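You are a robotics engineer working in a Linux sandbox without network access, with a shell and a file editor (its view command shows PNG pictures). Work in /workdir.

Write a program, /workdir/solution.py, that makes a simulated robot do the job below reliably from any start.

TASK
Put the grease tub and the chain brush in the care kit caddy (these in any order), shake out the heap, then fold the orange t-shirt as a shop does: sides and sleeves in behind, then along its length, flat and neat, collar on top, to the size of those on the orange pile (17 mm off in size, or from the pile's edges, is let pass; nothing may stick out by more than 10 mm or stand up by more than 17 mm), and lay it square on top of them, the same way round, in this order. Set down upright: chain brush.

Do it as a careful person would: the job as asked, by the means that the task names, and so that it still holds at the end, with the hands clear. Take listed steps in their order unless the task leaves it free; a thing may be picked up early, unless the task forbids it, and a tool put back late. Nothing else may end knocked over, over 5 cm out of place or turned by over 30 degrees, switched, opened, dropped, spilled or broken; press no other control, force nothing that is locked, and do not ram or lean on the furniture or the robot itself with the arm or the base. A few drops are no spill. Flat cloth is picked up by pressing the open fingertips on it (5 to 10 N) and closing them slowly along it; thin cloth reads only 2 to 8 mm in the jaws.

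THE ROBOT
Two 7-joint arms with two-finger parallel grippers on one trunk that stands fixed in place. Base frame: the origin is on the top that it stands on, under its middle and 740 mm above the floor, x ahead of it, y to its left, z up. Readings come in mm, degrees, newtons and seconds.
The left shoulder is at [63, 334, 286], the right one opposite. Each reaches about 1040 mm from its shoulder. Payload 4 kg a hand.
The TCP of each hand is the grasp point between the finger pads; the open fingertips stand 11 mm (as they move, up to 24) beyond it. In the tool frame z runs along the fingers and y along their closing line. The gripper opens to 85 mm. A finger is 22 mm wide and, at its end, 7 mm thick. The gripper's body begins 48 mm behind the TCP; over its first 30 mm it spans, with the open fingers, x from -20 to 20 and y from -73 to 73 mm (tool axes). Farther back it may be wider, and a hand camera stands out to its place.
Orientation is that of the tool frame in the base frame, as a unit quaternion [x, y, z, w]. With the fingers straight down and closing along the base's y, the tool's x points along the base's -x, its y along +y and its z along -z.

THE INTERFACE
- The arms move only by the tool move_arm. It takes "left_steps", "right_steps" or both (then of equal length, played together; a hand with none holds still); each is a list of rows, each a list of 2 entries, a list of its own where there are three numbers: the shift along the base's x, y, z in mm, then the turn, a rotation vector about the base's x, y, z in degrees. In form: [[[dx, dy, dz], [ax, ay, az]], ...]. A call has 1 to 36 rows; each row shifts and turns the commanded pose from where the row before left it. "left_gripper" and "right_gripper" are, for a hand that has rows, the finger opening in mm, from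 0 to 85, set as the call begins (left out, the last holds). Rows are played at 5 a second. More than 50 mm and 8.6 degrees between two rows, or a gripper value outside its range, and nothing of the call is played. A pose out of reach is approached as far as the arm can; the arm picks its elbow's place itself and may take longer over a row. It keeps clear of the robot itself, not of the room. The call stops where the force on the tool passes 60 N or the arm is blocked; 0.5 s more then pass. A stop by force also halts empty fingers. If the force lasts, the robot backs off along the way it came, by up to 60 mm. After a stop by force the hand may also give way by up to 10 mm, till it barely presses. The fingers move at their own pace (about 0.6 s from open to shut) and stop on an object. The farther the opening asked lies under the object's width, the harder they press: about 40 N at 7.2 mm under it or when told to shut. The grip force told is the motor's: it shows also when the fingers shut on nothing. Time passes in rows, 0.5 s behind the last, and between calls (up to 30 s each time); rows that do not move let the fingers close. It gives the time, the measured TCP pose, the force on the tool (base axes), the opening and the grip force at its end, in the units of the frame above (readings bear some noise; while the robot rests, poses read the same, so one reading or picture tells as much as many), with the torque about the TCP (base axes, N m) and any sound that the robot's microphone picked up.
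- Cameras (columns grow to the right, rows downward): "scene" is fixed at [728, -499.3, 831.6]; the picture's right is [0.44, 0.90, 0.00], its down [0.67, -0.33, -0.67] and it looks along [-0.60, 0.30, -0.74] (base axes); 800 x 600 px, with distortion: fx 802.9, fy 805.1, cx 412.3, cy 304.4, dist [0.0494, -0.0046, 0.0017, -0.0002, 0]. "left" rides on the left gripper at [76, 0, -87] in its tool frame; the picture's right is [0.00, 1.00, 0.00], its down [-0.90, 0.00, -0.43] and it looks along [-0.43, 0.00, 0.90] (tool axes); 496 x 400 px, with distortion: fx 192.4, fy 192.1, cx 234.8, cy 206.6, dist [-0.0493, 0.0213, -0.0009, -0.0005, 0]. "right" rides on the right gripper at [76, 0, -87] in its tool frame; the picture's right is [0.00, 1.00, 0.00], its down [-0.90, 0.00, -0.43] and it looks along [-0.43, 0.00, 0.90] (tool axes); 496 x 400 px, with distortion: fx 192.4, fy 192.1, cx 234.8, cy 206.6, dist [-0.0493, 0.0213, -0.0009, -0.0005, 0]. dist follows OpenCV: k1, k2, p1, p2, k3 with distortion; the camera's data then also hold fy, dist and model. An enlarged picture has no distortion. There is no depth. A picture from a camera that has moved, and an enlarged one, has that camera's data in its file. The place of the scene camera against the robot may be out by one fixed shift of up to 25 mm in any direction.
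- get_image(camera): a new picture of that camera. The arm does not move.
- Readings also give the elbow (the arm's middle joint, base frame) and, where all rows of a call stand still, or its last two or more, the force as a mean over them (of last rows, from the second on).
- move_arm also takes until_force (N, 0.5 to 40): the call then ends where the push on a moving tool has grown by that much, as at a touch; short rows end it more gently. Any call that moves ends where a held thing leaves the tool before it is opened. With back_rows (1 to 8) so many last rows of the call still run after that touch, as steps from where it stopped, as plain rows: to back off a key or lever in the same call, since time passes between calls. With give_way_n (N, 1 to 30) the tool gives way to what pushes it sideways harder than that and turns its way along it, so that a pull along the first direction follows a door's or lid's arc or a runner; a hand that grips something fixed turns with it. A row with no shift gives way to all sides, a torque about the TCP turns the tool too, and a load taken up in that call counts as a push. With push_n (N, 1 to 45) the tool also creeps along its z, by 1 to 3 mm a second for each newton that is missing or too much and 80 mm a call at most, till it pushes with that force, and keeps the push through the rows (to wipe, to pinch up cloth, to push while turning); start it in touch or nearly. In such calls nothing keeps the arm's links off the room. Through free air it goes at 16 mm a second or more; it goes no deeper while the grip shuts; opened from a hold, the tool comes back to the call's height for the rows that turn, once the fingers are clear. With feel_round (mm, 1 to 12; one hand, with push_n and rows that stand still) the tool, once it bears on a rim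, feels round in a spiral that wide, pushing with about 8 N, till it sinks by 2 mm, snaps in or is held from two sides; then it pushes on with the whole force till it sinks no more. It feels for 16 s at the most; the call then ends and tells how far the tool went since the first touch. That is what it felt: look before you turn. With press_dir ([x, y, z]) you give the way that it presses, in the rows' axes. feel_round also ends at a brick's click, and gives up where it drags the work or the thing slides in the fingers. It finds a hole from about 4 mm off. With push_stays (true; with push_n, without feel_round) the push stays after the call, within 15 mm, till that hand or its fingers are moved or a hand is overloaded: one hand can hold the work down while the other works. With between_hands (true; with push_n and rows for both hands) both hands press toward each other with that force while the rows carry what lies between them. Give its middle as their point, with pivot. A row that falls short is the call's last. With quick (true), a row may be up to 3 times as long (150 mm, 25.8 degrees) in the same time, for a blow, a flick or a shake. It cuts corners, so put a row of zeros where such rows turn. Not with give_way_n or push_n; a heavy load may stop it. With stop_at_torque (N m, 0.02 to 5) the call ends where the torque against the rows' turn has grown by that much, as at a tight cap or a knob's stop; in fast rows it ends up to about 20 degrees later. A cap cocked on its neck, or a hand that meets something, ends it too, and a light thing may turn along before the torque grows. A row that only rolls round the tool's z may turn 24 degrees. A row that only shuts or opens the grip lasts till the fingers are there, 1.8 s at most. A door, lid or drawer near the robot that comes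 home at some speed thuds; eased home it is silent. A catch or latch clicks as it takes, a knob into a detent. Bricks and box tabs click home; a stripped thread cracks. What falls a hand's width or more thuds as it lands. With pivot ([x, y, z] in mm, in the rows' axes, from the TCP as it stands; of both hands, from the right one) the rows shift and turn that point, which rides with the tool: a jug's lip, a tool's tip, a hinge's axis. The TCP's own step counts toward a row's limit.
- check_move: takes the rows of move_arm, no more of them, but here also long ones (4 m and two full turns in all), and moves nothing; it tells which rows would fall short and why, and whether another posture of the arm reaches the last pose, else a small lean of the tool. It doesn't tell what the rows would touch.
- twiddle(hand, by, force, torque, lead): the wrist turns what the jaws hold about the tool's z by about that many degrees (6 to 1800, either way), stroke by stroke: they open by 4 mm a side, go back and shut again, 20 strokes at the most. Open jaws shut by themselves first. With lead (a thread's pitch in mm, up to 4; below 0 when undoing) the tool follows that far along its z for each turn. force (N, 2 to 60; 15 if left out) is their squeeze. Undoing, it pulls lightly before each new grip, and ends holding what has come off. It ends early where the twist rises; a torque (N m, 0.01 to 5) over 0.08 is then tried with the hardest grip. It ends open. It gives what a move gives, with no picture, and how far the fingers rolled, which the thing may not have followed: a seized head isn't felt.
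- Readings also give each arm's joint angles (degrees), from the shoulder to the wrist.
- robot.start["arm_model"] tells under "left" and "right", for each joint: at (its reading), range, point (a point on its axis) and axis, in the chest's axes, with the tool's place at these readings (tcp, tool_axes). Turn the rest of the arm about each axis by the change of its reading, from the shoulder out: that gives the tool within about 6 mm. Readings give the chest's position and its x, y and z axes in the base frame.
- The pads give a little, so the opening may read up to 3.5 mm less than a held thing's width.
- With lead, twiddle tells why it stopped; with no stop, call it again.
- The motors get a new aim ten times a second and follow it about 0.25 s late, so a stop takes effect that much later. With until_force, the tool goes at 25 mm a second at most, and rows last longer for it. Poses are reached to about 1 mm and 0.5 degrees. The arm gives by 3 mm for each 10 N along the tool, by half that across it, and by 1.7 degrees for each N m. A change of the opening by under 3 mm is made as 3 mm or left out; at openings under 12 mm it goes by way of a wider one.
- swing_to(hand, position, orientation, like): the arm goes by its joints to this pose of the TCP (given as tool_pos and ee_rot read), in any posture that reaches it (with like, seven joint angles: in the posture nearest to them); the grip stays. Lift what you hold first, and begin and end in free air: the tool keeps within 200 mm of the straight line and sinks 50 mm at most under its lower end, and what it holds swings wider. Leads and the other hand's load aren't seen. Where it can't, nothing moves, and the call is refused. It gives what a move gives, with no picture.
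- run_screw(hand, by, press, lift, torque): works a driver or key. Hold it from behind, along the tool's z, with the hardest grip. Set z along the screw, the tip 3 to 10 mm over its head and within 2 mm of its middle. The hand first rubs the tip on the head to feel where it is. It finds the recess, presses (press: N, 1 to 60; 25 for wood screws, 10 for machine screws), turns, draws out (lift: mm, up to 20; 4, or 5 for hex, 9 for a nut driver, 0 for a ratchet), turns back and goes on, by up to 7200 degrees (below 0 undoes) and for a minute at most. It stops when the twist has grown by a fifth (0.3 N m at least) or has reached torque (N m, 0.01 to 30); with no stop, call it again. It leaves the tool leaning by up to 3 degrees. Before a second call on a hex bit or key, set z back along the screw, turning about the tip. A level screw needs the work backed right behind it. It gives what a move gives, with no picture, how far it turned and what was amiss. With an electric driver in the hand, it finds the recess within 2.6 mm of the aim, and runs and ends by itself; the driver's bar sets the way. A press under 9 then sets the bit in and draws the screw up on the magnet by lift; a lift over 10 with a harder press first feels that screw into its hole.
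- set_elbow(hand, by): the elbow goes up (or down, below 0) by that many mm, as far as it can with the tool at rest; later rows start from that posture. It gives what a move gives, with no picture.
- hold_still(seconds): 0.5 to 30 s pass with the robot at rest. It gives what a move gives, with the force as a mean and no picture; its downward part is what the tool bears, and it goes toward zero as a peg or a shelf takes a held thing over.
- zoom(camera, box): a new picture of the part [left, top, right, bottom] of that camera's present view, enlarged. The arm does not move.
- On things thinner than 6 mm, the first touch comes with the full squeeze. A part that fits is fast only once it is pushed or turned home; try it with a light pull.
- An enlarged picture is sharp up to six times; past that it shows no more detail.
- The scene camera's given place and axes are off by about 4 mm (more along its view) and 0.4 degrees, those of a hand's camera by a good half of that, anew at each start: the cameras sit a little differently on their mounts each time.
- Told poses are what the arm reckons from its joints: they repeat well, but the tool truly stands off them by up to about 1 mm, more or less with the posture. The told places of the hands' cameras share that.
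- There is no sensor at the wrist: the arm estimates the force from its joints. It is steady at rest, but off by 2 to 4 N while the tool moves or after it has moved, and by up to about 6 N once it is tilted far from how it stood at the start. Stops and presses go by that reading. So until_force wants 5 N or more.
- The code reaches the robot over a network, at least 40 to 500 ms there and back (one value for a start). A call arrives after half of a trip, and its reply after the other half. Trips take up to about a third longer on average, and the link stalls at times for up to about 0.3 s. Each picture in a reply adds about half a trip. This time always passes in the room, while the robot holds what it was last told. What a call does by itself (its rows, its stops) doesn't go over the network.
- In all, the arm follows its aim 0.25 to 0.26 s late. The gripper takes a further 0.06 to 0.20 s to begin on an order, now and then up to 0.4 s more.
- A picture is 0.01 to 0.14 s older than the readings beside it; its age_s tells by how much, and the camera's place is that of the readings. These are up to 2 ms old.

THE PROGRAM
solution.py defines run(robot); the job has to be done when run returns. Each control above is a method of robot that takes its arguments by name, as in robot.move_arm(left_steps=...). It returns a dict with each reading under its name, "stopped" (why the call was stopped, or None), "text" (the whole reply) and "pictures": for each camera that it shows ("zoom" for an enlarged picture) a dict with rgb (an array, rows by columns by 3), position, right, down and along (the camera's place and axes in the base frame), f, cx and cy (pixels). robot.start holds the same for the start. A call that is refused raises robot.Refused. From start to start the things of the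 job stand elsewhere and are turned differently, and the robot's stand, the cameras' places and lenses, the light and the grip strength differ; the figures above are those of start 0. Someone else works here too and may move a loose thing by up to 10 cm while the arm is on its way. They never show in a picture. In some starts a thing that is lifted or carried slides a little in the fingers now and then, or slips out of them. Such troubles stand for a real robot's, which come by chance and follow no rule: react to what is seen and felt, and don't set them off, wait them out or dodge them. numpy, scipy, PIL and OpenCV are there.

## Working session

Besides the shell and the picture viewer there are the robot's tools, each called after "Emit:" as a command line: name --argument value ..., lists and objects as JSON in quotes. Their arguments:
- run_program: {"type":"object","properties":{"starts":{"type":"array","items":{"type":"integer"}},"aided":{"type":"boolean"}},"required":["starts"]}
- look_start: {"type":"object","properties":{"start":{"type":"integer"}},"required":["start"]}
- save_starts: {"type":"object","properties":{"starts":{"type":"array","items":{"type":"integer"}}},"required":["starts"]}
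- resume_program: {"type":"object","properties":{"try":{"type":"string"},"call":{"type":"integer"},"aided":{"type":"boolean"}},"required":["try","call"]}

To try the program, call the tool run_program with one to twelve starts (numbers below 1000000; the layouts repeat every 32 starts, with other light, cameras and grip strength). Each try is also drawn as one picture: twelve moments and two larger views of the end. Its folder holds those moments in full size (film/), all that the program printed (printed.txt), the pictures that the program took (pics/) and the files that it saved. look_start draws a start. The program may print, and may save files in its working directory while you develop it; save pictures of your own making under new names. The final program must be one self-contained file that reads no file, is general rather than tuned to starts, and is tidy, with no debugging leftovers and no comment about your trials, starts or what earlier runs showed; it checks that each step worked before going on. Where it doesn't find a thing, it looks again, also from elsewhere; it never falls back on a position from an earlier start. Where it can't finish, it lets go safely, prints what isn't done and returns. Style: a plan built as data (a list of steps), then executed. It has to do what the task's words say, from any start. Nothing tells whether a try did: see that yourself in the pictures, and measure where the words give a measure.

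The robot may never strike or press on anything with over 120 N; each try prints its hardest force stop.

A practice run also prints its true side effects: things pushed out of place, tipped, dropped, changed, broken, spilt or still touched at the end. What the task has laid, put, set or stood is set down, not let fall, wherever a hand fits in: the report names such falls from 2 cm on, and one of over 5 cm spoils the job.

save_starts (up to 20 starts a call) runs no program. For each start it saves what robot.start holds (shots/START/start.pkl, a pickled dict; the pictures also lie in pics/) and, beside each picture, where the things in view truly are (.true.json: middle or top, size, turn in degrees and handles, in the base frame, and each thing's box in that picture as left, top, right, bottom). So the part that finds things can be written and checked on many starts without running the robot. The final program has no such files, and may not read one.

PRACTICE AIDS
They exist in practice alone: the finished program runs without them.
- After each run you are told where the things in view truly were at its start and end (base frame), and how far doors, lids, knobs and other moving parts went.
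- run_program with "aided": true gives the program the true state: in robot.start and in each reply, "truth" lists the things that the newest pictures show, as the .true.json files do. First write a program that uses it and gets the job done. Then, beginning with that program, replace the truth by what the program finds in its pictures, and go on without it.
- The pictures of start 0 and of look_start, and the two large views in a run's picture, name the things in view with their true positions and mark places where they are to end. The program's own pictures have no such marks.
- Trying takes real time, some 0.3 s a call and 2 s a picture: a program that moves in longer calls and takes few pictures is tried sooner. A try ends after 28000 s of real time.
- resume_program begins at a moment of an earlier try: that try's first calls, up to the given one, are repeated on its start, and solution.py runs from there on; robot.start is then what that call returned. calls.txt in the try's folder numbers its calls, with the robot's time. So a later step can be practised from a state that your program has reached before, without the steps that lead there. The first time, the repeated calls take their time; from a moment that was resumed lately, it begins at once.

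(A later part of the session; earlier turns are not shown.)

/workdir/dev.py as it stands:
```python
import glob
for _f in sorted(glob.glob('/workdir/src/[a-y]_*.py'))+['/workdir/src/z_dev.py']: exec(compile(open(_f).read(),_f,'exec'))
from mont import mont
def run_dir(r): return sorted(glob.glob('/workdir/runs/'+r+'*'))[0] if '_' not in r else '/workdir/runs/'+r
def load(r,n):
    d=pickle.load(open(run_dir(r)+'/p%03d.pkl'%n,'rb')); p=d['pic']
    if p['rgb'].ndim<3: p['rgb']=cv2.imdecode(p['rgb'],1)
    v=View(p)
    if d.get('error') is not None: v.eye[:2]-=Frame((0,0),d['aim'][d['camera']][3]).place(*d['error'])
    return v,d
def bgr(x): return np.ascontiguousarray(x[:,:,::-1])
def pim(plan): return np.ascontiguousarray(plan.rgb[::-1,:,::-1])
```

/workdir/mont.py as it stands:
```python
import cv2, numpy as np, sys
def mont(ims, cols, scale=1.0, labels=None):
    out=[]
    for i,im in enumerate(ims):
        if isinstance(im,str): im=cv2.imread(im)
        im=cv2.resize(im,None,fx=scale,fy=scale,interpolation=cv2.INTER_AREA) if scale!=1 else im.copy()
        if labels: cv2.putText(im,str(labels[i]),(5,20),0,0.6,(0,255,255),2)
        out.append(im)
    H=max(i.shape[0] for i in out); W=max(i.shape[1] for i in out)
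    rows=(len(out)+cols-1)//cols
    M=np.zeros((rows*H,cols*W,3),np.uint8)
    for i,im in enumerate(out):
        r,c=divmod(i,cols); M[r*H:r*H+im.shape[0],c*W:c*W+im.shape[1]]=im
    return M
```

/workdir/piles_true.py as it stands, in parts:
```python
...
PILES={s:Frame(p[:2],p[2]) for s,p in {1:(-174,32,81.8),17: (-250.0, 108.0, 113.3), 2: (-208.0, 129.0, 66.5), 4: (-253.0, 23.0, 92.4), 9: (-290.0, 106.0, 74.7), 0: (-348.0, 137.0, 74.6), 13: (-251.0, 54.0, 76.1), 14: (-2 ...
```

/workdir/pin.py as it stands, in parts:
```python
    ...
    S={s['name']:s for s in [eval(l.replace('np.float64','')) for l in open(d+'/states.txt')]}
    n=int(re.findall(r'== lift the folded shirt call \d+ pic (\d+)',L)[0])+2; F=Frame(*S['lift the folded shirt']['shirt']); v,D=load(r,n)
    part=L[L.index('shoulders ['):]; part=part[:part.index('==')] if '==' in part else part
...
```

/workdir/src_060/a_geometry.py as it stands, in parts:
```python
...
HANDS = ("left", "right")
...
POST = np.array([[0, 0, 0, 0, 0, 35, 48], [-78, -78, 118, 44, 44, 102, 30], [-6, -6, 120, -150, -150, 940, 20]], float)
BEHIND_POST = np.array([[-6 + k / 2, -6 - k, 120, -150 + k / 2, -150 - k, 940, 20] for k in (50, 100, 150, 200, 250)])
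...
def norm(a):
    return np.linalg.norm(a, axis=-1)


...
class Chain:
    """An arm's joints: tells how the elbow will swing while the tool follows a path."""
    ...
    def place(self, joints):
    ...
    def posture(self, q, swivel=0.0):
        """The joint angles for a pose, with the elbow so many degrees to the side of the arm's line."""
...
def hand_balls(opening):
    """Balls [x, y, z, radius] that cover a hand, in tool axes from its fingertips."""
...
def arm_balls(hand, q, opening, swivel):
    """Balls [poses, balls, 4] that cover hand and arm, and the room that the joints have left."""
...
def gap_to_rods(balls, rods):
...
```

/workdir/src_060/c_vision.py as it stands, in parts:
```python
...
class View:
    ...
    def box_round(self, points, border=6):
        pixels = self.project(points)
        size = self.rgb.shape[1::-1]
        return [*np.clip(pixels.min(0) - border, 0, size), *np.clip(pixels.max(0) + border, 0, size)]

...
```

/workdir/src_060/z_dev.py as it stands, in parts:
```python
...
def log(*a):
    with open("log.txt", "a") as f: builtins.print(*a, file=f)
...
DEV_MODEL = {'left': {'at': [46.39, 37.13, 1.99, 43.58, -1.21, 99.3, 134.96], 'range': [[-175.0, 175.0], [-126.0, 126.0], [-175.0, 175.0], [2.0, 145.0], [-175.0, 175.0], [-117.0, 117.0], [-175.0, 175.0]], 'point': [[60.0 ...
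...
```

View /workdir/v/a.png

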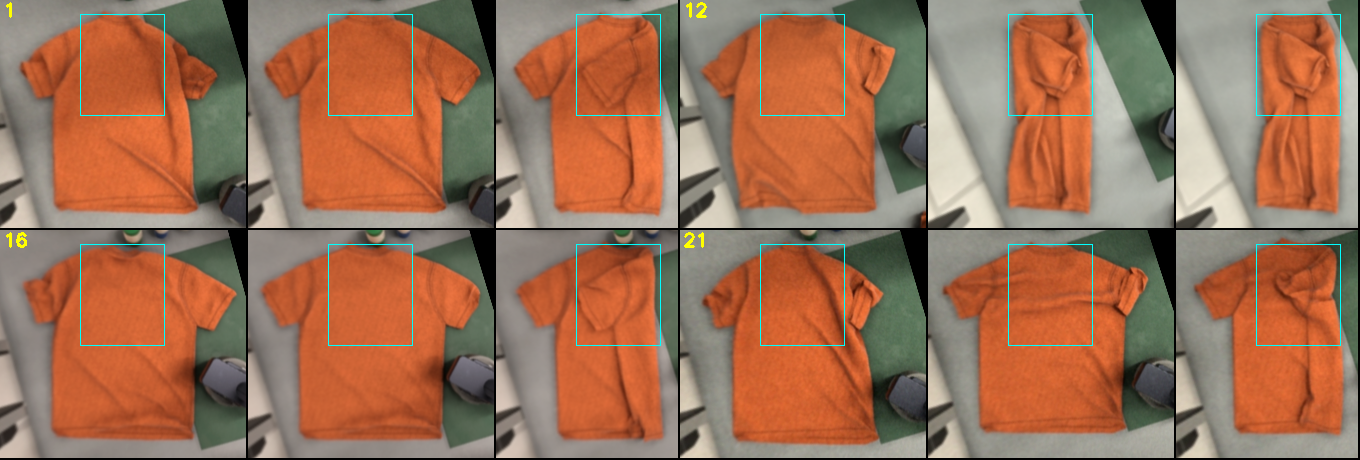

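```bash
cd /workdir; for s in 12 14; do awk '/== lay the shirt face/{c=1} /== stretch/{c=0} c==1' runs/060_start$s/log.txt | tail -14| cut -c1-190; done; python3 - <<'E'
from dev import *
import re
for r in ('060_start12','060_start14'):
    L=open('runs/%s/log.txt'%r).read()
    print(re.findall(r'hem span.*',L))
E
```

```text
#55 r  8 r 22 t133.9 [334, -16, 424, 73, 0, 0] e1.3 F [0, 1, -1] gap 2.1  sw-3 q 36 -17 5 94 1 102 -2 
#56 l 18 r 37 t138.6 [15, 387, 6, -108, -9, 9] e0.8 F [-4, -1, -1] gap 1.5  sw-2 q 36 31 6 140 28 16 93 
#56 r 18 r 37 t138.6 [-70, 108, 5, 73, 0, 0] e1.3 F [1, 1, 1] gap 2.1  sw-14 q 81 44 -19 103 23 36 -86 
#57 l  2 r 12 t140.1 [14, 387, 6, -107, -9, 9] e1.3 F [-4, 0, 1] gap 23.6  sw-2 q 36 32 6 140 28 16 93 
#57 r  2 r 12 t140.1 [-69, 108, 5, 73, 0, 0] e1.7 F [1, 2, 1] gap 23.6  sw-14 q 81 44 -19 103 23 36 -86 
#58 l  3 r  9 t141.5 [-3, 393, 10, -107, -9, 9] e1.6 F [-2, 0, -1] gap 23.6  sw-2 q 35 30 7 142 29 14 94 TIGHT {'wall': (6, 3)}
#58 r  3 r  9 t141.5 [-87, 113, 5, 73, 0, 0] e1.7 F [1, 1, 0] gap 23.9  sw-14 q 82 45 -19 99 22 38 -86 
#59 l  3 r  9 t142.9 [-3, 392, 41, -107, -9, 9] e0.5 F [-3, -2, 0] gap 23.6  sw-1 q 33 24 4 141 24 23 99 TIGHT {'wall': (6, 0)}
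#59 r  3 r  9 t142.9 [-87, 113, 36, 73, 0, 0] e1.6 F [0, 0, -1] gap 23.9  sw-15 q 81 42 -21 99 21 42 -85 
#60 l 18 r 21 t148.3 [162, 206, 408, -90, 0, 0] e1.6 F [-1, -1, 1] gap 23.6  sw3 q 43 7 -14 76 1 97 77 TIGHT {'wall': (6, 0)}
#60 r 18 r 21 t148.3 [449, -40, 259, 20, 0, 0] e1.7 F [-1, 1, 0] gap 23.9  sw-5 q 22 -10 22 119 4 70 -27 
#61 pic 15 left  [[-100, 152, 10], [-4, 429, 12], [315, 405, 6], [233, 28, 20], [351, 161, 2]] open 0.91 top 27.0
#62 pic 16 left zoom [[-100, 152, 10], [-4, 429, 12], [315, 405, 6], [233, 28, 20], [351, 161, 2]] open 0.91 top 27.0
frame [356. 158.] -19.6 misfit [ 0.9  2.8 10.6]
#56 r  8 r 22 t115.7 [334, -16, 425, 73, 0, 0] e0.8 F [1, 1, 2] gap 1.6  sw-3 q 35 -17 5 94 1 102 -1 
#57 l 18 r 53 t120.2 [16, 387, 6, -107, -9, 9] e1.1 F [3, 0, 2] gap 1.6  sw-8 q 45 32 17 140 7 14 114 
#57 r 18 r 53 t120.2 [-70, 108, 6, 73, 0, 0] e1.0 F [1, 1, 1] gap 1.6  sw-15 q 80 44 -20 103 24 36 -87 
#58 l  2 r 15 t121.5 [15, 387, 7, -107, -9, 9] e1.4 F [1, -1, 2] gap 23.6  sw-8 q 45 32 17 140 7 15 114 
#58 r  2 r 15 t121.5 [-69, 107, 5, 73, 0, 0] e0.9 F [0, 1, 1] gap 23.6  sw-15 q 80 44 -20 103 24 36 -87 
#59 l  3 r 13 t122.7 [-2, 392, 10, -107, -9, 9] e1.0 F [2, -1, -1] gap 23.6  sw-8 q 43 31 18 143 9 13 115 TIGHT {'wall': (6, 3)}
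#59 r  3 r 13 t122.7 [-87, 113, 6, 73, 0, 0] e0.8 F [1, 1, 0] gap 23.6  sw-15 q 81 45 -20 100 24 38 -87 
#60 l  3 r  9 t123.8 [-2, 392, 41, -107, -9, 9] e0.6 F [1, -1, -2] gap 23.6  sw-7 q 44 24 19 141 10 21 115 TIGHT {'wall': (6, 0)}
#60 r  3 r  9 t123.8 [-87, 113, 37, 73, 0, 0] e1.1 F [1, 1, 2] gap 23.6  sw-15 q 80 42 -22 99 22 42 -86 
#61 l 18 r  9 t129.0 [163, 206, 408, -90, 0, 0] e1.2 F [0, 0, -2] gap 23.6  sw-1 q 62 6 7 76 0 96 80 TIGHT {'wall': (6, 0)}
#61 r 18 r  9 t129.0 [449, -40, 259, 20, 0, 0] e1.6 F [0, 0, 2] gap 23.6  sw-6 q 23 -10 22 119 4 69 -27 
#62 pic 15 left  [[-70, 98, 7], [6, 396, 9], [321, 352, 10], [255, 8, 19], [373, 148, 4]] open 0.88 top 34.0
#63 pic 16 left zoom [[-70, 98, 7], [6, 396, 9], [321, 352, 10], [255, 8, 19], [373, 148, 4]] open 0.88 top 34.0
frame [375. 142.] -16.2 misfit [2.4 5.2 9.4]
['hem span 310.98696214632537']
['hem span 311.54883203905285']
```

```bash
cd /workdir; ls runs/060_start12 | grep -v '^p[0-9]' | head -20; ls runs/060_start12/film; grep -E "^#(4[0-9]|5[0-5]) " runs/060_start12/log.txt | cut -c1-150 | head -34
```

```text
calls.txt
d010_heap.jpg
d012_apex.jpg
d014_hem.jpg
film
film.png
log.txt
pics
printed.txt
solution.py
states.txt
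00_0s.png
01_26s.png
02_46s.png
03_70s.png
04_94s.png
05_115s.png
06_139s.png
07_166s.png
08_199s.png
09_250s.png
10_295s.png
11_357s.png
#40 swing left [ 73. -23.  17. 100.   7. 102. -12.] [ 41. -20.   0. 100.   0. 101.   5.] 96.6 [ 0.1 -0.1  0.2  0.2 -0.   0.1]  gap 4.0
#41 swing right [ 29.  29.   7.  45.  -4. 106. -69.] [ 28.  29.   4.  45.  -2. 106. -70.] 97.8 [-0.4  0.7  0.4 -0.3 -0.   0.1]  gap 2.9
#42 l 15 r 93 t101.8 [-11, 195, 14, 0, -11, 6] e1.4 F [-3, 0, -2] gap 4.0  sw10 q 56 32 -17 138 22 25 -49 
#42 r 15 r 93 t101.8 [401, 205, 14, 0, 0, 0] e0.9 F [-1, 1, 1] gap 2.9  sw0 q 28 37 1 112 -1 30 -70 
#43 l  2 r 21 t103.4 [-11, 195, 15, 0, -11, 6] e0.9 F [-3, 0, -1] gap 40.1  sw10 q 57 31 -17 138 22 25 -49 
#43 r  2 r 21 t103.4 [401, 205, 15, 0, 0, 0] e0.7 F [-1, 1, 1] gap 40.1  sw0 q 28 37 1 112 -1 30 -70 
#44 l 20 r 23 t108.4 [199, 366, 269, -90, 3, 2] e1.2 F [-1, -1, -2] gap 40.1  sw5 q 17 12 -19 96 5 69 97 
#44 r 20 r 23 t108.4 [441, 149, 200, 100, 0, 0] e1.1 F [0, 2, -2] gap 40.1  sw-5 q 5 15 -17 105 5 59 30 
#45 pic 13 left  [[337, 368, 9], [30, 351, 3], [-21, 189, 1], [406, 205, 15], [198, 164, 10]] open 0.55 top 46.0
#46 pic 14 left zoom [[337, 368, 9], [30, 351, 3], [-21, 189, 1], [406, 205, 15], [198, 164, 10]] open 0.55 top 46.0
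#47 l 12 r  7 t112.5 [45, 349, 130, 3, 0, 0] e0.4 F [-1, -2, 0] gap 40.1  sw1 q 20 6 -7 133 1 40 13 
#47 r 12 r  7 t112.5 [330, 364, 129, 183, 0, 0] e1.3 F [0, 1, 0] gap 40.1  sw-25 q 21 45 -33 74 25 66 80 
#48 swing right [ 22.  46. -34.  75.  26.  67.  81.] [39. 41.  0. 75. -0. 64. 99.] 115.0 [-0.3  0.2  0.2  0.3 -0.1 -0.2]  gap 40.1
#49 l  5 r 15 t116.8 [45, 350, 2, 3, -4, 0] e1.4 F [-1, 1, 5] gap 31.9  sw1 q 27 31 0 139 5 13 8 
#49 r  5 r 15 t116.8 [332, 364, 2, 183, 0, 0] e2.4 F [-1, 1, 4] gap 31.9  sw-1 q 38 51 0 81 0 46 98 
#50 l  2 r 24 t118.4 [45, 349, 2, 3, -4, 0] e2.3 F [-1, 0, 9] gap 1.5  sw1 q 27 31 -1 139 5 12 8 
#50 r  2 r 24 t118.4 [331, 364, 3, 183, 0, 0] e3.1 F [-1, 1, 5] gap 2.1  sw-1 q 39 51 0 82 0 46 98 
#51 l  2 r 18 t119.6 [44, 350, 10, 3, -4, 0] e0.6 F [-2, 2, -1] gap 1.5  sw1 q 27 29 -1 139 5 14 8 
#51 r  2 r 18 t119.6 [332, 363, 10, 183, 0, 0] e0.5 F [-2, 2, -2] gap 2.1  sw-1 q 38 50 0 81 0 47 98 
#52 l 12 r 46 t123.7 [39, 300, 479, 0, 4, 0] e1.2 F [-1, -1, -1] gap 1.5  sw-5 q 23 -11 -9 80 -3 107 11 
#52 r 12 r 46 t123.7 [331, 300, 479, 180, 0, 8] e0.8 F [0, 2, -1] gap 2.1  sw0 q 38 23 0 41 -1 107 96 
#53 l  6 r 29 t126.2 [39, 300, 480, 0, 4, 0] e0.4 F [-2, 0, 0] gap 1.5 {'quick': True} sw-6 q 23 -11 -9 80 -3 107 11 
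#53 r  6 r 29 t126.2 [332, 300, 480, 180, 0, 8] e0.7 F [-1, 2, -1] gap 2.1 {'quick': True} sw-2 q 36 23 -1 41 0 107 96 
#54 l 19 r 54 t131.2 [361, 281, 469, -107, 13, 0] e1.0 F [-1, -1, -2] gap 1.5  sw7 q 40 27 -9 36 5 102 105 
#54 r 19 r 54 t131.2 [276, 1, 469, 73, 0, 4] e1.2 F [-2, 3, 0] gap 2.1  sw4 q 38 -17 -3 85 -1 107 -14 
#55 l  8 r 22 t133.9 [418, 263, 424, -107, 13, 0] e1.4 F [-1, -1, 0] gap 1.5  sw9 q 43 35 -9 31 6 99 103 
#55 r  8 r 22 t133.9 [334, -16, 424, 73, 0, 0] e1.3 F [0, 1, -1] gap 2.1  sw-3 q 36 -17 5 94 1 102 -2 
```

```bash
cd /workdir; python3 - <<'E'
import cv2,numpy as np
from dev import *
a=cv2.imread('runs/060_start12/film/06_139s.png'); print(a.shape)
v=load('060_start12',16)[0]; b=bgr(v.rgb)
h=520
cv2.imwrite('v/a.png',np.hstack([cv2.resize(i,(int(i.shape[1]*h/i.shape[0]),h),interpolation=cv2.INTER_AREA) for i in (a,b)]))
E
sed -n 58,66p runs/060_start12/calls.txt | cut -c1-200
```

```text
(400, 640, 3)
58 141.5 s move_arm
59 142.9 s move_arm
60 148.3 s move_arm
61 148.5 s get_image
62 148.9 s zoom
63 153.1 s move_arm
64 154.9 s move_arm
65 156.5 s move_arm
66 157.8 s move_arm
```

View /workdir/v/a.png

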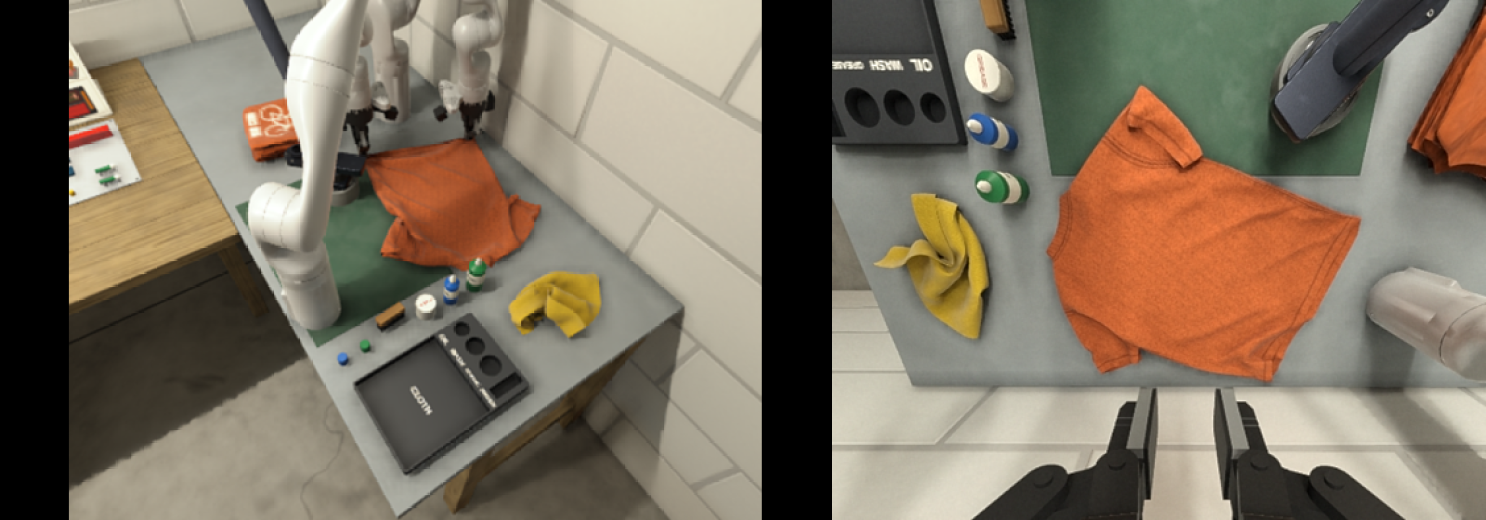

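```bash
cd /workdir; cat jumps.py | head -30; ls -d runs/*_start12; for d in runs/05[0-9]_start12; do echo $d; grep -E "^(==|frame|#[0-9]+ pic.*zoom)" $d/log.txt | sed 's/ call.*//' | cut -c1-130 | sed -n '8,40p' | grep -v '^==' | head -12; done
```

```text
from dev import *
import sys
for d in sorted(sum([glob.glob('runs/%s_start*'%r) for r in sys.argv[1:]],[])):
    last={}; out=[]
    for f in sorted(glob.glob(d+'/p0*.pkl')):
        D=pickle.load(open(f,'rb'))
        for t in D['truth'] or []:
            if 'centre' not in t or t['name'] in ('bottle cap','battery'): continue
            k=t['name']+(str(int(t['centre'][2]//21)) if t['name'].startswith('folded') else ''); c=BENCH.T@t['centre']
            n=int(f[-7:-4])
            if k in last and norm(c[:2]-last[k][:2])>12 and not (k=='orange t-shirt' and n>12) and not (k in('grease tub','chain brush') and c[2]>21): out.append((n,k,(c-last[k])[:2].round().tolist()))
            last[k]=c
    if out: print(d[5:],out)
runs/054_start12
runs/059_start12
runs/060_start12
runs/054_start12
#39 pic 11 right zoom [[238, 225, 3], [285, 264, 2], [327, 202, 1], [218, 362, 2], [321, 300, 2]] open 0.22 top 65.0
#51 pic 13 left zoom [[71, 406, 15], [40, 427, 11], [139, 151, 2], [380, 380, 116], [361, 274, 2]] open 0.5 top 125.0
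#64 pic 15 left zoom [[348, 366, 2], [33, 356, 2], [-23, 199, 2], [406, 205, 14], [200, 170, 15]] open 0.49 top 51.0
#77 pic 17 left zoom [[-71, 98, 16], [11, 392, 4], [340, 378, 4], [268, 30, 19], [373, 143, 2]] open 0.91 top 27.0
frame [372. 141.] -15.7 misfit [2.  3.6 5.6]
#87 pic 19 left zoom [[-70, 101, 16], [27, 392, 3], [351, 383, 3], [262, -11, 17], [361, 126, 2]] open 0.92 top 19.0
frame [361. 122.] -19.1 misfit [1.4 3.6 5.7]
#96 pic 21 left zoom [[-28, 228, 10], [18, 378, 3], [354, 372, 7], [308, 141, 9], [366, 124, 2]] open 0.73 top 28.0
#105 pic 23 left zoom [[-28, 235, 8], [-23, 274, 12], [255, 101, 27], [304, 132, 11], [360, 110, 2]] open 0.52 top 38.0
#119 pic 26 left zoom [[305, 88, 16], [317, 165, 26], [280, 105, 18], [322, 137, 9], [380, 117, 2]] open 0.3 top 48.0
#124 pic 28 left zoom [[305, 88, 16], [317, 165, 26], [280, 105, 18], [322, 137, 9], [380, 117, 2]] open 0.3 top 48.0
#138 pic 30 scene zoom [[139, 139, 257], [154, 215, 241], [143, 150, 223], [171, 188, 245], [184, 184, 231]] open 0.09 top 272.0
runs/059_start12
#40 pic 9 left zoom [[347, 367, 2], [37, 358, 3], [-21, 211, 4], [408, 200, 17], [199, 138, 2]] open 0.51 top 38.0
#56 pic 11 left zoom [[-83, 99, 13], [-1, 390, 11], [329, 385, 5], [259, -7, 23], [363, 136, 5]] open 0.94 top 27.0
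frame [370. 139.] -14.8 misfit [1.  1.8 2.4]
#65 pic 13 left zoom [[-88, 100, 13], [1, 390, 11], [330, 385, 7], [256, -27, 13], [356, 129, 5]] open 0.95 top 26.0
frame [363. 129.] -16.1 misfit [1.2 3.  4.1]
```

```bash
cd /workdir; cat fake.py fakeB.py dev.py build.sh edit.py; awk '/== lay the shirt on the pile/{c++} c==1' runs/060_start1/log.txt | head -14 | cut -c1-190; grep ^pile runs/060_start1/log.txt runs/057_start0/log.txt
```

```text
exec(open('/workdir/piles_true.py').read())
class Fake(Arms):
    def __init__(self,aim,sw):
        self.chain={h:Chain(h,DEV_MODEL[h]) for h in HANDS}; self.things=np.zeros((0,7)); self.aim={h:np.array(aim[h],float) for h in HANDS}
        self.J={h:self.chain[h].posture(self.aim[h],sw[h]) for h in HANDS}; self.g={h:6 for h in HANDS}; self.worst={}; self.calls=0; self.maxj={h:np.zeros(7) for h in HANDS}
    def joints(self,h): return self.J[h]
    def gap(self,h): return self.g[h]
    def measured(self,h): return self.aim[h].copy()
    def note(self):
        sw={h:self.chain[h].swivel(self.J[h]) for h in HANDS}
        for h in HANDS:
            c=clearances(h,self.aim[h],self.g[h],sw[h],self.things,self.other_arm(h)); self.maxj[h]=np.maximum(self.maxj[h],abs(self.J[h]))
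            for k,v in c.items():
                if v[0]<self.worst.get(h[0]+'.'+k,(12,))[0]: self.worst[h[0]+'.'+k]=(int(v[0]),self.aim[h].round().astype(int).tolist(),int(sw[h]))
    def go(self,paths,step=STEP,grip=None,**o):
        ch=self.cut({h:np.atleast_2d(p) for h,p in paths.items()},step); self.calls+=1
        for h in ch:
            if grip is not None: self.g[h]=grip
        for i in range(1,len(next(iter(ch.values())))):
            for h in ch: self.J[h]=self.chain[h].follow(self.J[h],self.aim[h],[ch[h][i]])[0]; self.aim[h]=ch[h][i].copy()
            self.note()
    def swing(self,h,q,swivel=0.): self.aim[h]=np.array(q,float); self.J[h]=self.chain[h].posture(self.aim[h],swivel); self.calls+=1; self.note()
    def set_elbow(self,h,s): self.swing(h,self.aim[h],s)
class J: pass
if __name__=='__main__':
  import sys
  for s,p in sorted(PILES.items(),key=lambda i:i[1].origin[1]):
    if sys.argv[1:] and str(s) not in sys.argv[1:]: continue
    job=J(); M=Frame((200,190),168); st=abreast(M,130,60); job.shirt=M; job.width=130
    job.arms=A=Fake({h:[*st[h],0,0] for h in HANDS},{'left':0,'right':-50}); job.pile=p; t=time.time(); L=[]
    import dev; dev.shots=lambda A,*a: L.append([(A.aim[h][4:]@np.c_[p.across,p.along]).round().astype(int).tolist() for h in HANDS]); lay_on_pile.__globals__['shots']=dev.shots
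    A.grip=lambda hs,o,**k: A.g.update({h:o for h in hs}); lay_on_pile(job)
    print(s,p.place(0,-107).round(),round(p.angle),A.calls,'%.1fs'%(time.time()-t),L,str({k:v for k,v in A.worst.items() if v[0]<8}).replace(' ',''))
src=open('/workdir/fake.py').read().split("if __name__")[0]; exec(src)
import sys,os
if os.path.exists('/workdir/exB.py'): exec(open('/workdir/exB.py').read())
for i,(u,v,a) in enumerate([(-189,-84,66),(-189,-84,113),(-189,34,66),(-189,34,113),(-376,-84,66),(-376,-84,113),(-376,34,66),(-376,34,113)]): PILES[100+i]=Frame(np.array([u,v])+113*toward(a),a)
for s,p in sorted(PILES.items()):
    if sys.argv[1:] and str(s) not in sys.argv[1:]: continue
    job=J(); M=Frame((140,215),163); st=hanging(M,150,240); job.shirt=M; job.held=(150,151,221)
    job.arms=A=Fake({'left':[*st['left'],*(12*toward(73))],'right':[*st['right'],*(-3*toward(73))]},{'left':0,'right':-40}); job.pile=p; t=time.time(); L=[]
    lay_on_pile.__globals__['shots']=lambda A,*a: L.append([(A.aim[h][4:]@np.c_[p.across,p.along]).round().astype(int).tolist() for h in HANDS])
    A.grip=lambda hs,o,**k: A.g.update({h:o for h in hs}); lay_on_pile(job)
    print(s,p.origin.round(),round(p.angle),A.calls,'%.0fs'%(time.time()-t),str(L).replace(' ',''),str({k:v for k,v in A.worst.items() if v[0]<3}).replace(' ',''))
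import glob
for _f in sorted(glob.glob('/workdir/src/[a-y]_*.py'))+['/workdir/src/z_dev.py']: exec(compile(open(_f).read(),_f,'exec'))
from mont import mont
def run_dir(r): return sorted(glob.glob('/workdir/runs/'+r+'*'))[0] if '_' not in r else '/workdir/runs/'+r
def load(r,n):
    d=pickle.load(open(run_dir(r)+'/p%03d.pkl'%n,'rb')); p=d['pic']
    if p['rgb'].ndim<3: p['rgb']=cv2.imdecode(p['rgb'],1)
    v=View(p)
    if d.get('error') is not None: v.eye[:2]-=Frame((0,0),d['aim'][d['camera']][3]).place(*d['error'])
    return v,d
def bgr(x): return np.ascontiguousarray(x[:,:,::-1])
def pim(plan): return np.ascontiguousarray(plan.rgb[::-1,:,::-1])
#!/bin/bash
cd /workdir; cat src/[a-y]_*.py src/z_dev.py "$@" > solution.py; python3 -c "import ast;ast.parse(open('solution.py').read())"; date
def sub(f,a,b,n=1):
    s=open('/workdir/src/'+f).read(); assert s.count(a)>=1,(f,a); open('/workdir/src/'+f,'w').write(s.replace(a,b) if n==0 else s.replace(a,b,n))
def cut(f,a,b,new=''):
    s=open('/workdir/src/'+f).read(); i=s.index(a); j=s.index(b,i) if b else len(s); open('/workdir/src/'+f,'w').write(s[:i]+new+s[j:])
== lay the shirt on the pile call 159 pic 42
#160 l 10 r 56 t333.8 [39, 125, 276, -132, 1, 0] e0.8 F [1, -1, 1] gap 6.4  sw-1 q 66 -3 -11 111 0 71 100 
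#160 r 10 r 56 t333.8 [124, 216, 275, 228, -32, -19] e0.8 F [-1, 0, 2] gap 6.0  sw-39 q 12 42 -57 78 -2 83 118 
#161 elbow right by -21 sw -39 -> -48 want -48 [ 10.  46. -67.  78.   5.  84. 112.] 335.2 [ 0.7  0.5 -0.3  0.1 -0.  -0.2]  []
#162 l  6 r 36 t337.1 [-79, 109, 260, -149, 0, 0] e0.7 F [1, -1, 0] gap 6.4  sw-8 q 76 -14 -18 122 -4 71 101 
#162 r  6 r 36 t337.1 [34, 178, 261, 211, -26, -15] e1.6 F [1, 0, 1] gap 6.0  sw-37 q 21 37 -61 87 2 72 89 
#163 elbow left by 2 sw -9 -> -9 want 0 [ 76. -14. -18. 122.  -5.  71. 101.] 338.1 [ 0.1 -0.3 -0.5  0.3  0.2 -0.4]  []
#164 elbow right by -26 sw -38 -> -50 want -48 [ 18.  44. -74.  87.  13.  73.  79.] 339.6 [ 0.3  1.6  0.4  0.1 -0.  -0.1]  []
#165 l  2 r 41 t341.2 [-113, 94, 262, -152, 0, 0] e0.7 F [3, -1, 1] gap 6.4  sw-12 q 78 -15 -23 121 -6 72 98 
#165 r  2 r 41 t341.2 [3, 156, 263, 208, -26, -15] e0.8 F [0, 0, 2] gap 5.3  sw-46 q 20 41 -73 89 10 69 73 
#166 elbow left by 3 sw -12 -> -12 want 0 [ 79. -16. -23. 122.  -6.  72.  98.] 342.2 [ 0.2 -0.4 -0.5  0.1  0.2 -0.4]  []
#167 l  2 r 19 t343.4 [-147, 81, 265, -156, 0, 0] e0.6 F [2, -1, 1] gap 6.4  sw-15 q 81 -16 -28 121 -8 72 94 
#167 r  2 r 19 t343.4 [-28, 135, 266, 204, -26, -15] e1.2 F [0, 0, 2] gap 5.3  sw-44 q 24 39 -71 90 8 66 67 
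#168 elbow left by 5 sw -15 -> -15 want 0 [ 81. -16. -29. 121.  -8.  73.  94.] 344.4 [ 0.1 -0.5 -0.4  0.3  0.1 -0.5]  []
runs/060_start1/log.txt:pile [-174.   31.] 81.9 2.4
runs/057_start0/log.txt:pile [-348.  137.] 74.5 1.4
```

```bash
cd /workdir; awk '/== lay the shirt on the pile/{c++} c==1' runs/060_start1/log.txt | sed -n 15,32p | cut -c1-170; sed -i 's/^for s,p in sorted(PILES.items()):/for s,p in sorted(PILES.items(),key=lambda i:-i[1].origin[0]):/' fakeB.py; cat piles_true.py | head -8 | cut -c1-300; time python3 fakeB.py 1 100 101 102 103 0 | cut -c1-420
```

```text
#169 l  2 r 25 t345.5 [-182, 67, 267, -160, 0, 0] e0.7 F [1, -1, 1] gap 6.4  sw-17 q 83 -15 -35 119 -9 73 89 
#169 r  2 r 25 t345.5 [-58, 114, 268, 200, -26, -15] e1.8 F [1, -1, 1] gap 5.3  sw-41 q 29 37 -70 91 6 64 60 
#170 elbow left by 7 sw -17 -> -17 want 0 [ 84. -16. -35. 120.  -9.  73.  90.] 346.5 [-0.  -0.4 -0.6 -0.1  0.2 -0.4]  []
#171 elbow right by -15 sw -42 -> -48 want -48 [ 28.  41. -77.  92.  13.  65.  55.] 347.8 [ 0.3  1.7 -0.   0.1 -0.  -0.1]  []
#172 l  1 r 34 t348.7 [-205, 58, 267, -166, 0, 0] e1.0 F [1, 0, 1] gap 6.4  sw-17 q 85 -14 -39 118 -9 72 89 
#172 r  1 r 34 t348.7 [-79, 90, 268, 194, -26, -15] e1.2 F [-1, -1, 1] gap 5.3  sw-44 q 30 38 -74 93 10 61 47 
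#173 elbow left by 7 sw -17 -> -17 want 0 [ 86. -15. -39. 118. -10.  73.  90.] 349.8 [-0.2 -0.3 -0.8  0.   0.3 -0.5]  []
#174 l  1 r 24 t350.7 [-228, 47, 267, -173, 0, 0] e1.8 F [2, -1, 1] gap 6.4  sw-15 q 88 -13 -43 117 -9 72 89 
#174 r  1 r 24 t350.7 [-99, 66, 267, 187, -26, -15] e1.5 F [0, 1, 2] gap 5.3  sw-41 q 33 35 -73 96 7 58 39 
#175 elbow left by 6 sw -16 -> -16 want 0 [ 88. -13. -43. 117.  -9.  72.  90.] 351.7 [-0.7 -0.8 -0.8  0.3  0.1 -0.5]  []
#176 l  1 r 23 t352.6 [-250, 38, 267, -179, 0, 0] e1.3 F [2, -1, 0] gap 6.4  sw-13 q 90 -10 -47 115 -8 71 89 
#176 r  1 r 23 t352.6 [-118, 43, 268, 181, -26, -15] e2.0 F [0, -1, 2] gap 5.3  sw-37 q 37 33 -70 97 5 56 32 
#177 l  5 r 29 t354.9 [-253, -26, 267, -184, 0, 0] e1.4 F [0, -1, 0] gap 6.4  sw5 q 93 4 -56 107 4 70 77 
#177 r  5 r 29 t354.9 [-123, -32, 267, 176, -9, -36] e1.8 F [0, -1, 1] gap 5.3  sw-42 q 56 43 -62 81 0 80 18 
#178 elbow right by 25 sw -43 -> -32 want -32 [ 61.  38. -50.  82.  -8.  81.  26.] 356.4 [-0.2  1.5  0.  -0.2  0.2  0.1]  []
#179 l  5 r 31 t358.1 [-257, -90, 267, -188, 17, -17] e1.6 F [0, 2, 2] gap 6.4  sw10 q 114 9 -57 109 35 65 46 TIGHT {'other arm': (3, 5)}
#179 r  5 r 31 t358.1 [-127, -106, 267, 172, 12, -44] e1.4 F [0, 0, 0] gap 5.3  sw-33 q 79 46 -44 70 -7 98 6 TIGHT {'other arm': (3, 5)}
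#180 elbow left by 4 sw 10 -> 10 want 0 [115.   9. -57. 110.  35.  66.  46.] 359.2 [-0.4 -0.8 -0.4 -0.  -0.2 -0.2]  []
from dev import *
PILES={s:Frame(p[:2],p[2]) for s,p in {1:(-174,32,81.8),17: (-250.0, 108.0, 113.3), 2: (-208.0, 129.0, 66.5), 4: (-253.0, 23.0, 92.4), 9: (-290.0, 106.0, 74.7), 0: (-348.0, 137.0, 74.6), 13: (-251.0, 54.0, 76.1), 14: (-222.0, 45.0, 89.0), 18: (-190.0, 70.0, 65.5), 20: (-306.0, 100.0, 101.6), 8: (-17
100 [-143.   19.] 66 21 4s [] {'r.post':(-26,[-120,-106,258,159,-6,-41],-30)}
102 [-143.  137.] 66 18 3s [] {}
1 [-174.   32.] 82 19 4s [] {'r.post':(-4,[-116,-89,112,172,0,-41],-35)}
101 [-233.   20.] 113 13 4s [] {'r.post':(0,[-114,-70,130,203,7,-28],-29)}
103 [-233.  138.] 113 15 3s [] {'l.otherarm':(-2,[-219,-86,253,-157,5,0],0),'r.otherarm':(-2,[-81,-28,253,203,12,-30],-19)}
0 [-348.  137.] 75 17 4s [] {}
real	0m21.511s
user	0m21.077s
sys	0m0.492s
```

```bash
cd /workdir; python3 - <<'E'
exec(open('piles_true.py').read())
print(sorted([(int(p.place(0,-108)[0]),int(p.place(0,-108)[1]),round(p.angle),s) for s,p in PILES.items()],reverse=True))
E
time python3 fakeB.py $(seq 0 31) | grep -v '{}' | cut -c1-300
```

```text
[(-189, -74, 82, 1), (-207, 8, 113, 17), (-218, -49, 66, 8), (-223, -62, 89, 14), (-234, -28, 66, 18), (-248, -84, 92, 4), (-251, 29, 66, 2), (-276, -50, 76, 13), (-284, -5, 102, 20), (-318, 1, 75, 9), (-376, 32, 75, 0)]
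1 [-174.   32.] 82 19 3s [] {'r.post':(-4,[-116,-89,112,172,0,-41],-35)}
14 [-222.   45.] 89 17 3s [] {'r.post':(2,[-150,-118,256,179,0,-30],-32)}
real	0m37.538s
user	0m36.935s
sys	0m0.797s
```

```bash
cd /workdir; cat > /tmp/t.py <<'E'
exec(open('/workdir/dev.py').read())
ch={h:Chain(h,DEV_MODEL[h]) for h in HANDS}
def rep(l,sl,r,sr):
    a=arm_balls('left',np.array(l,float),6,sl)[0][0]; b=arm_balls('right',np.array(r,float),6,sr)[0][0]
    D=norm(a[:,None,:3]-b[None,:,:3])-a[:,None,3]-b[None,:,3]; i,j=np.unravel_index(D.argmin(),D.shape)
    P=[(round(gap_to_rods(b[None,k:k+1],[rod])[0]),k,n) for k in range(len(b)) for n,rod in enumerate([*POST,*BEHIND_POST])]
    print(sl,sr,'other',round(D.min()-8),i,j,a[i].round(),b[j].round(),'post',sorted(P)[:2],'j1',ch['left'].posture(np.array(l,float),sl).round()[[0,2]])
for sl in (12,0,-15,-30):
  for sr in (-10,-32):
    rep([-254,-68,128,-188,6,4],sl,[-126,-91,136,172,16,-43],sr)
print(len(hand_balls(6)))
E
python3 /tmp/t.py; grep -h ^pile runs/05[5-9]*/log.txt runs/060*/log.txt | awk '{print $2,$3,$4,$5}' | sed 's/[][]//g' | awk '{printf "%d %d %d\n",$1/10,$2/10,$3/5}' | sort | uniq -c | tr '\n' ';'
```

```text
12 -10 other -12 24 14 [-186.  234.  382.   50.] [-210.  134.  369.   58.] post [(11, 1, 1), (19, 2, 1)] j1 [130. -27.]
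12 -32 other -12 24 14 [-186.  234.  382.   50.] [-210.  134.  369.   58.] post [(11, 1, 1), (19, 2, 1)] j1 [130. -27.]
0 -10 other -10 24 14 [-201.  239.  384.   50.] [-210.  134.  369.   58.] post [(11, 1, 1), (19, 2, 1)] j1 [150.   0.]
0 -32 other -10 24 14 [-201.  239.  384.   50.] [-210.  134.  369.   58.] post [(11, 1, 1), (19, 2, 1)] j1 [150.   0.]
-15 -10 other -6 24 14 [-219.  242.  382.   50.] [-210.  134.  369.   58.] post [(11, 1, 1), (19, 2, 1)] j1 [177.  37.]
-15 -32 other -6 24 14 [-219.  242.  382.   50.] [-210.  134.  369.   58.] post [(11, 1, 1), (19, 2, 1)] j1 [177.  37.]
-30 -10 other -5 8 15 [-257.  -34.  217.   21.] [-228.   -9.  194.   20.] post [(11, 1, 1), (19, 2, 1)] j1 [193.  61.]
-30 -32 other -5 8 15 [-257.  -34.  217.   21.] [-228.   -9.  194.   20.] post [(11, 1, 1), (19, 2, 1)] j1 [193.  61.]
19
      1 -17 2 16;      2 -17 3 16;      1 -17 4 13;      1 -17 6 17;      1 -18 7 13;      1 -20 12 13;      1 -22 10 14;      2 -22 3 17;      1 -22 4 17;      1 -23 3 18;      1 -23 4 15;      1 -23 4 18;      2 -24 12 15;      1 -24 6 15;      2 -25 2 18;      1 -25 5 15;      1 -26 11 13;      3 -26 12 16;      1 -27 9 16;      1 -29 10 14;      2 -29 10 20;      2 -29 14 20;      2 -29 7 18;      1 -30 10 20;      1 -30 7 18;      1 -30 7 21;      1 -31 12 18;      1 -32 4 23;      2 -32 6 21;      1 -33 4 23;      3 -34 13 14;
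```

```bash
cd /workdir; grep -H "TIGHT.*'post': (-\?[0-4]," runs/05[2-9]*/log.txt runs/060*/log.txt | sed 's/runs\///; s/\/log.txt//; s/ r *[0-9]* t[0-9.]*//; s/ q [-0-9 ]*//' | cut -c1-170 | tail -22; echo;  grep -H "TIGHT.*'other arm': (\(-[0-9]*\|[0-2]\)," runs/05[2-9]*/log.txt runs/060*/log.txt | grep ' r ' | sed 's/runs\///; s/\/log.txt//; s/ r *[0-9]* t[0-9.]*//; s/ q [-0-9 ]*//' | cut -c1-170 | tail -12
```

```text
057_start3:#94 l  5 [-96, 106, 4, -16, -12, 4] e2.0 F [0, 1, 6] gap 32.8  sw10TIGHT {'post': (3, 5)}
057_start3:#95 l  2 [-96, 106, 5, -16, -12, 4] e3.0 F [1, 2, 9] gap 2.3  sw10TIGHT {'post': (3, 0)}
057_start3:#96 l  2 [-96, 106, 12, -16, -13, 3] e0.5 F [0, 2, 0] gap 2.3  sw11TIGHT {'post': (3, 0)}
057_start3:#97 l 11 [-71, 193, 13, -16, -21, 12] e1.0 F [-1, 0, 1] gap 2.3  sw9TIGHT {'post': (4, 0)}
059_start1:#65 l  5 [16, 111, 2, -15, 4, 0] e1.5 F [2, 0, 6] gap 30.4  sw-2TIGHT {'post': (-1, 3)}
059_start1:#66 l  2 [16, 111, 2, -15, 4, 0] e1.7 F [1, -1, 6] gap 2.3  sw-2TIGHT {'post': (3, 0)}
059_start1:#67 l  2 [16, 111, 11, -15, 4, 0] e0.8 F [2, -2, -1] gap 2.3  sw-3TIGHT {'post': (0, 2)}
059_start1:#68 l 12 [40, 199, 13, -15, -2, 3] e1.0 F [2, -1, 3] gap 2.3  sw-4TIGHT {'post': (0, 0)}
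059_start1:#152 r  2 [-107, -48, 76, 172, 0, -31] e5.2 F [0, -2, 1] gap 36.1  sw-28TIGHT {'post': (0, 0)}
059_start1:#153 r  8 [-98, 18, 86, 172, -8, -29] e1.5 F [0, -1, 0] gap 36.3  sw-29TIGHT {'post': (-1, 0)}
059_start8:#153 r  2 [-166, -105, 266, 156, -12, -43] e1.2 F [0, 2, -2] gap 7.0  sw-50TIGHT {'post': (3, 2)}
059_start8:#155 r  2 [-179, -135, 265, 156, -12, -43] e0.7 F [-1, 2, -3] gap 7.0  sw-49TIGHT {'post': (3, 0)}
060_start1:#73 l  6 [18, 109, 2, -16, 4, 0] e1.5 F [1, -2, 4] gap 32.9  sw-2TIGHT {'post': (-3, 4)}
060_start1:#74 l  2 [18, 109, 2, -16, 4, 0] e1.8 F [1, -2, 6] gap 2.3  sw-2TIGHT {'post': (1, 0)}
060_start1:#75 l  2 [18, 109, 11, -16, 4, 0] e0.5 F [1, -2, 1] gap 2.3  sw-3TIGHT {'post': (-1, 2)}
060_start1:#76 l 14 [42, 195, 26, -16, 0, 4] e0.5 F [1, -1, 0] gap 2.3  sw-4TIGHT {'post': (-1, 0)}
060_start1:#186 r 12 [-126, -91, 136, 172, 16, -43] e93.1 F [0, -2, 1] gap 5.3  sw-9TIGHT {'post': (2, 8), 'other arm': (-10, 4)}
060_start29:#152 l  8 [-21, 91, 11, 31, -32, -32] e4.6 F [-2, 0, 12] gap 41.0  sw-4TIGHT {'post': (3, 6)}
060_start29:#155 l 14 [-21, 88, 16, 31, -10, -20] e7.8 F [-2, 0, -1] gap 2.2  sw20TIGHT {'joints': (-48, 7), 'post': (-1, 8)}
060_start29:#156 l  1 [-22, 88, 12, 31, -15, -26] e0.3 F [-1, -1, 2] gap 2.2 {'until_force': 9} sw19TIGHT {'joints': (1, 0), 'post': (0, 0), 'other arm': (4, 1)}
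060_start29:#157 l  2 [-22, 88, 13, 31, -15, -26] e0.8 F [-1, -1, 1] gap 22.0  sw19TIGHT {'post': (0, 0), 'other arm': (4, 2)}
060_start29:#158 l  5 [1, 126, 90, 31, -15, -26] e1.1 F [-1, 0, -1] gap 22.0  sw6TIGHT {'post': (0, 0), 'other arm': (-2, 5)}

060_start12:#142 l 36 [142, 263, 404, -85, 0, 0] e1.0 F [-3, -1, 0] gap 43.5  sw0TIGHT {'wall': (9, 5), 'other arm': (-4, 0)}
060_start12:#142 r 36 [434, -30, 260, 27, 0, 0] e1.8 F [-2, 3, -1] gap 44.5  sw-10TIGHT {'other arm': (-4, 0)}
060_start12:#146 l 32 [-3, 399, 101, 66, -15, 26] e1.1 F [-3, 2, 0] gap 43.5  sw-6TIGHT {'other arm': (1, 30)}
060_start12:#146 r 32 [-72, 272, 101, 246, 0, 24] e1.1 F [0, 2, -3] gap 44.5  sw1TIGHT {'other arm': (1, 30)}
060_start12:#150 l 36 [141, 263, 405, -85, 0, 0] e1.5 F [-1, -2, 0] gap 43.5  sw-1TIGHT {'other arm': (0, 1)}
060_start12:#150 r 36 [432, -30, 262, 27, 0, 0] e2.3 F [-1, 1, 0] gap 44.5  sw-11TIGHT {'other arm': (0, 1)}
060_start12:#154 l 32 [-3, 399, 100, 66, -15, 26] e0.8 F [-3, -1, 2] gap 43.5  sw-11TIGHT {'other arm': (1, 30)}
060_start12:#154 r 32 [-73, 273, 100, 246, 0, 24] e1.6 F [0, 2, -1] gap 44.5  sw3TIGHT {'other arm': (1, 30)}
060_start12:#157 r  5 [-78, 236, 160, 246, 3, 24] e1.1 F [1, 2, -1] gap 44.5  sw3TIGHT {'other arm': (1, 5)}
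060_start29:#142 r 20 [272, 250, 251, 100, -1, 0] e0.6 F [-2, -1, 0] gap 40.3  sw11TIGHT {'other arm': (2, 5)}
060_start29:#142 l 20 [-25, 54, 151, 55, 0, -4] e0.8 F [0, 1, -1] gap 24.5  sw2TIGHT {'other arm': (2, 5)}
060_start29:#158 l  5 [1, 126, 90, 31, -15, -26] e1.1 F [-1, 0, -1] gap 22.0  sw6TIGHT {'post': (0, 0), 'other arm': (-2, 5)}
```

```bash
cd /workdir; awk '/== lift the folded/{c=1} /== pat the/{c=0} c==1' runs/060_start21/log.txt | grep -vE "elbow" | sed 's/ r *[0-9]* t[0-9.]*//; s/ sw.*//' | cut -c1-140 | sed -n '8,60p' | awk 'NR<22 || NR%4<2'; python3 - <<'E'
from dev import *
import re
ims=[]
for s in (21,0,6,14,16,25):
    r='060_start%d'%s; L=open('runs/%s/log.txt'%r).read(); n=int(re.findall(r'pic (\d+) scene',L[L.index('== lift the folded'):])[0])
    v,d=load(r,n); q=(d['aim']['left']+d['aim']['right'])/2
    b=np.array(v.box_round([[q[0]+a,q[1]+b,z] for a in (-130,130) for b in (-130,130) for z in (20,380)])).astype(int)
    im=bgr(v.rgb[b[1]:b[3],b[0]:b[2]]); ims.append(cv2.resize(im,(300,int(300*im.shape[0]/im.shape[1]))))
h=max(i.shape[0] for i in ims)
cv2.imwrite('v/a.png',np.hstack([np.pad(i,((0,h-i.shape[0]),(0,0),(0,0))) for i in ims]))
E
```

```text
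#139 r  3 [358, 236, 131, 253, -4, -7] e1.0 F [0, 0, -1] gap 23.4 
#140 l  2 [309, 63, 131, -106, 0, 0] e1.0 F [-1, -1, 2] gap 46.9 
#140 r  2 [359, 236, 130, 253, -4, -7] e0.8 F [0, 0, 0] gap 46.9 
#141 l  3 [313, 77, 40, -106, 0, 0] e0.6 F [-1, -2, 4] gap 46.9 
#141 r  3 [355, 221, 40, 253, -6, -23] e0.4 F [2, -1, 0] gap 46.9 
#142 l  5 [314, 76, 5, -106, 0, 0] e8.8 F [-5, 0, 18] gap 48.6 
#142 r  5 [354, 222, 6, 254, -7, -23] e5.0 F [0, -2, 11] gap 47.9 
#143 l  1 [311, 78, 5, -106, 0, 0] e8.2 F [-3, 1, 18] gap 40.9 
#143 r  1 [351, 223, 7, 254, -7, -23] e5.0 F [1, -2, 12] gap 39.2 
#144 l  1 [308, 79, 6, -106, 0, 1] e8.2 F [-3, 1, 17] gap 32.9 
#144 r  1 [349, 224, 8, 254, -7, -23] e5.2 F [3, -1, 12] gap 30.1 
#145 l  1 [306, 79, 8, -106, 0, 0] e9.1 F [-1, 1, 15] gap 24.5 
#145 r  1 [345, 225, 9, 254, -6, -23] e5.3 F [2, 0, 12] gap 20.3 
#146 l  1 [304, 80, 8, -106, 0, 1] e9.4 F [-1, 1, 16] gap 15.7 
#146 r  1 [343, 226, 9, 254, -6, -23] e4.9 F [3, 0, 11] gap 14.3 
#147 l  1 [302, 80, 8, -106, 1, 0] e10.0 F [1, 1, 15] gap 6.6 
#147 r  1 [340, 226, 9, 254, -6, -23] e4.9 F [4, -1, 11] gap 6.6 
layers 6.6 6.6
#148 l 20 [145, 126, 319, -106, 0, 0] e0.8 F [-1, 1, 2] gap 2.8 
#148 r 20 [188, 269, 320, 254, -17, -17] e1.3 F [3, 0, -2] gap 6.3 
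#149 pic 40 scene  [[173, 188, 317], [200, 254, 340], [198, 197, 252], [177, 231, 262], [238, 252, 264]] open 0.14 top 348.0
#150 l  6 [27, 120, 283, -130, 0, 0] e1.0 F [1, 0, 3] gap 2.8 
#150 r  6 [119, 229, 282, 230, -17, -17] e1.5 F [3, 0, 0] gap 6.3 
#155 l  2 [-121, 91, 264, -153, 4, 2] e0.6 F [1, -1, 1] gap 2.8 
#155 r  2 [12, 159, 263, 207, -15, -9] e1.8 F [3, 1, -1] gap 6.3 
#160 l  2 [-191, 64, 268, -160, 4, 2] e1.4 F [1, -1, 0] gap 2.8 
#160 r  2 [-49, 115, 268, 200, -15, -9] e2.0 F [3, 0, -1] gap 6.3 
#164 l  2 [-278, 47, 268, -162, 0, 0] e1.2 F [-1, -2, 2] gap 2.8 
#164 r  2 [-134, 94, 268, 197, -23, -6] e1.6 F [2, 0, 0] gap 6.3 
#167 l  2 [-409, 21, 268, -165, 0, 0] e1.6 F [1, 0, 2] gap 2.8 
#167 r  2 [-262, 59, 268, 194, -23, -6] e1.7 F [3, 0, 0] gap 6.3 
#171 l  2 [-373, -48, 268, -163, 0, 0] e1.7 F [-1, 2, 2] gap 2.8 
#171 r  2 [-228, -2, 268, 197, -23, -6] e1.9 F [1, 0, -2] gap 6.3 
#175 l  2 [-341, -122, 265, -161, 0, 0] e1.5 F [-2, 1, 2] gap 2.8 
#175 r  2 [-198, -72, 265, 198, -17, -17] e1.9 F [2, 0, -1] gap 5.9 
#179 l  2 [-325, -168, 230, -161, 0, 0] e1.7 F [0, 0, 4] gap 2.8 
#179 r  2 [-183, -118, 230, 199, -15, -26] e0.8 F [3, -1, -1] gap 5.9 
```

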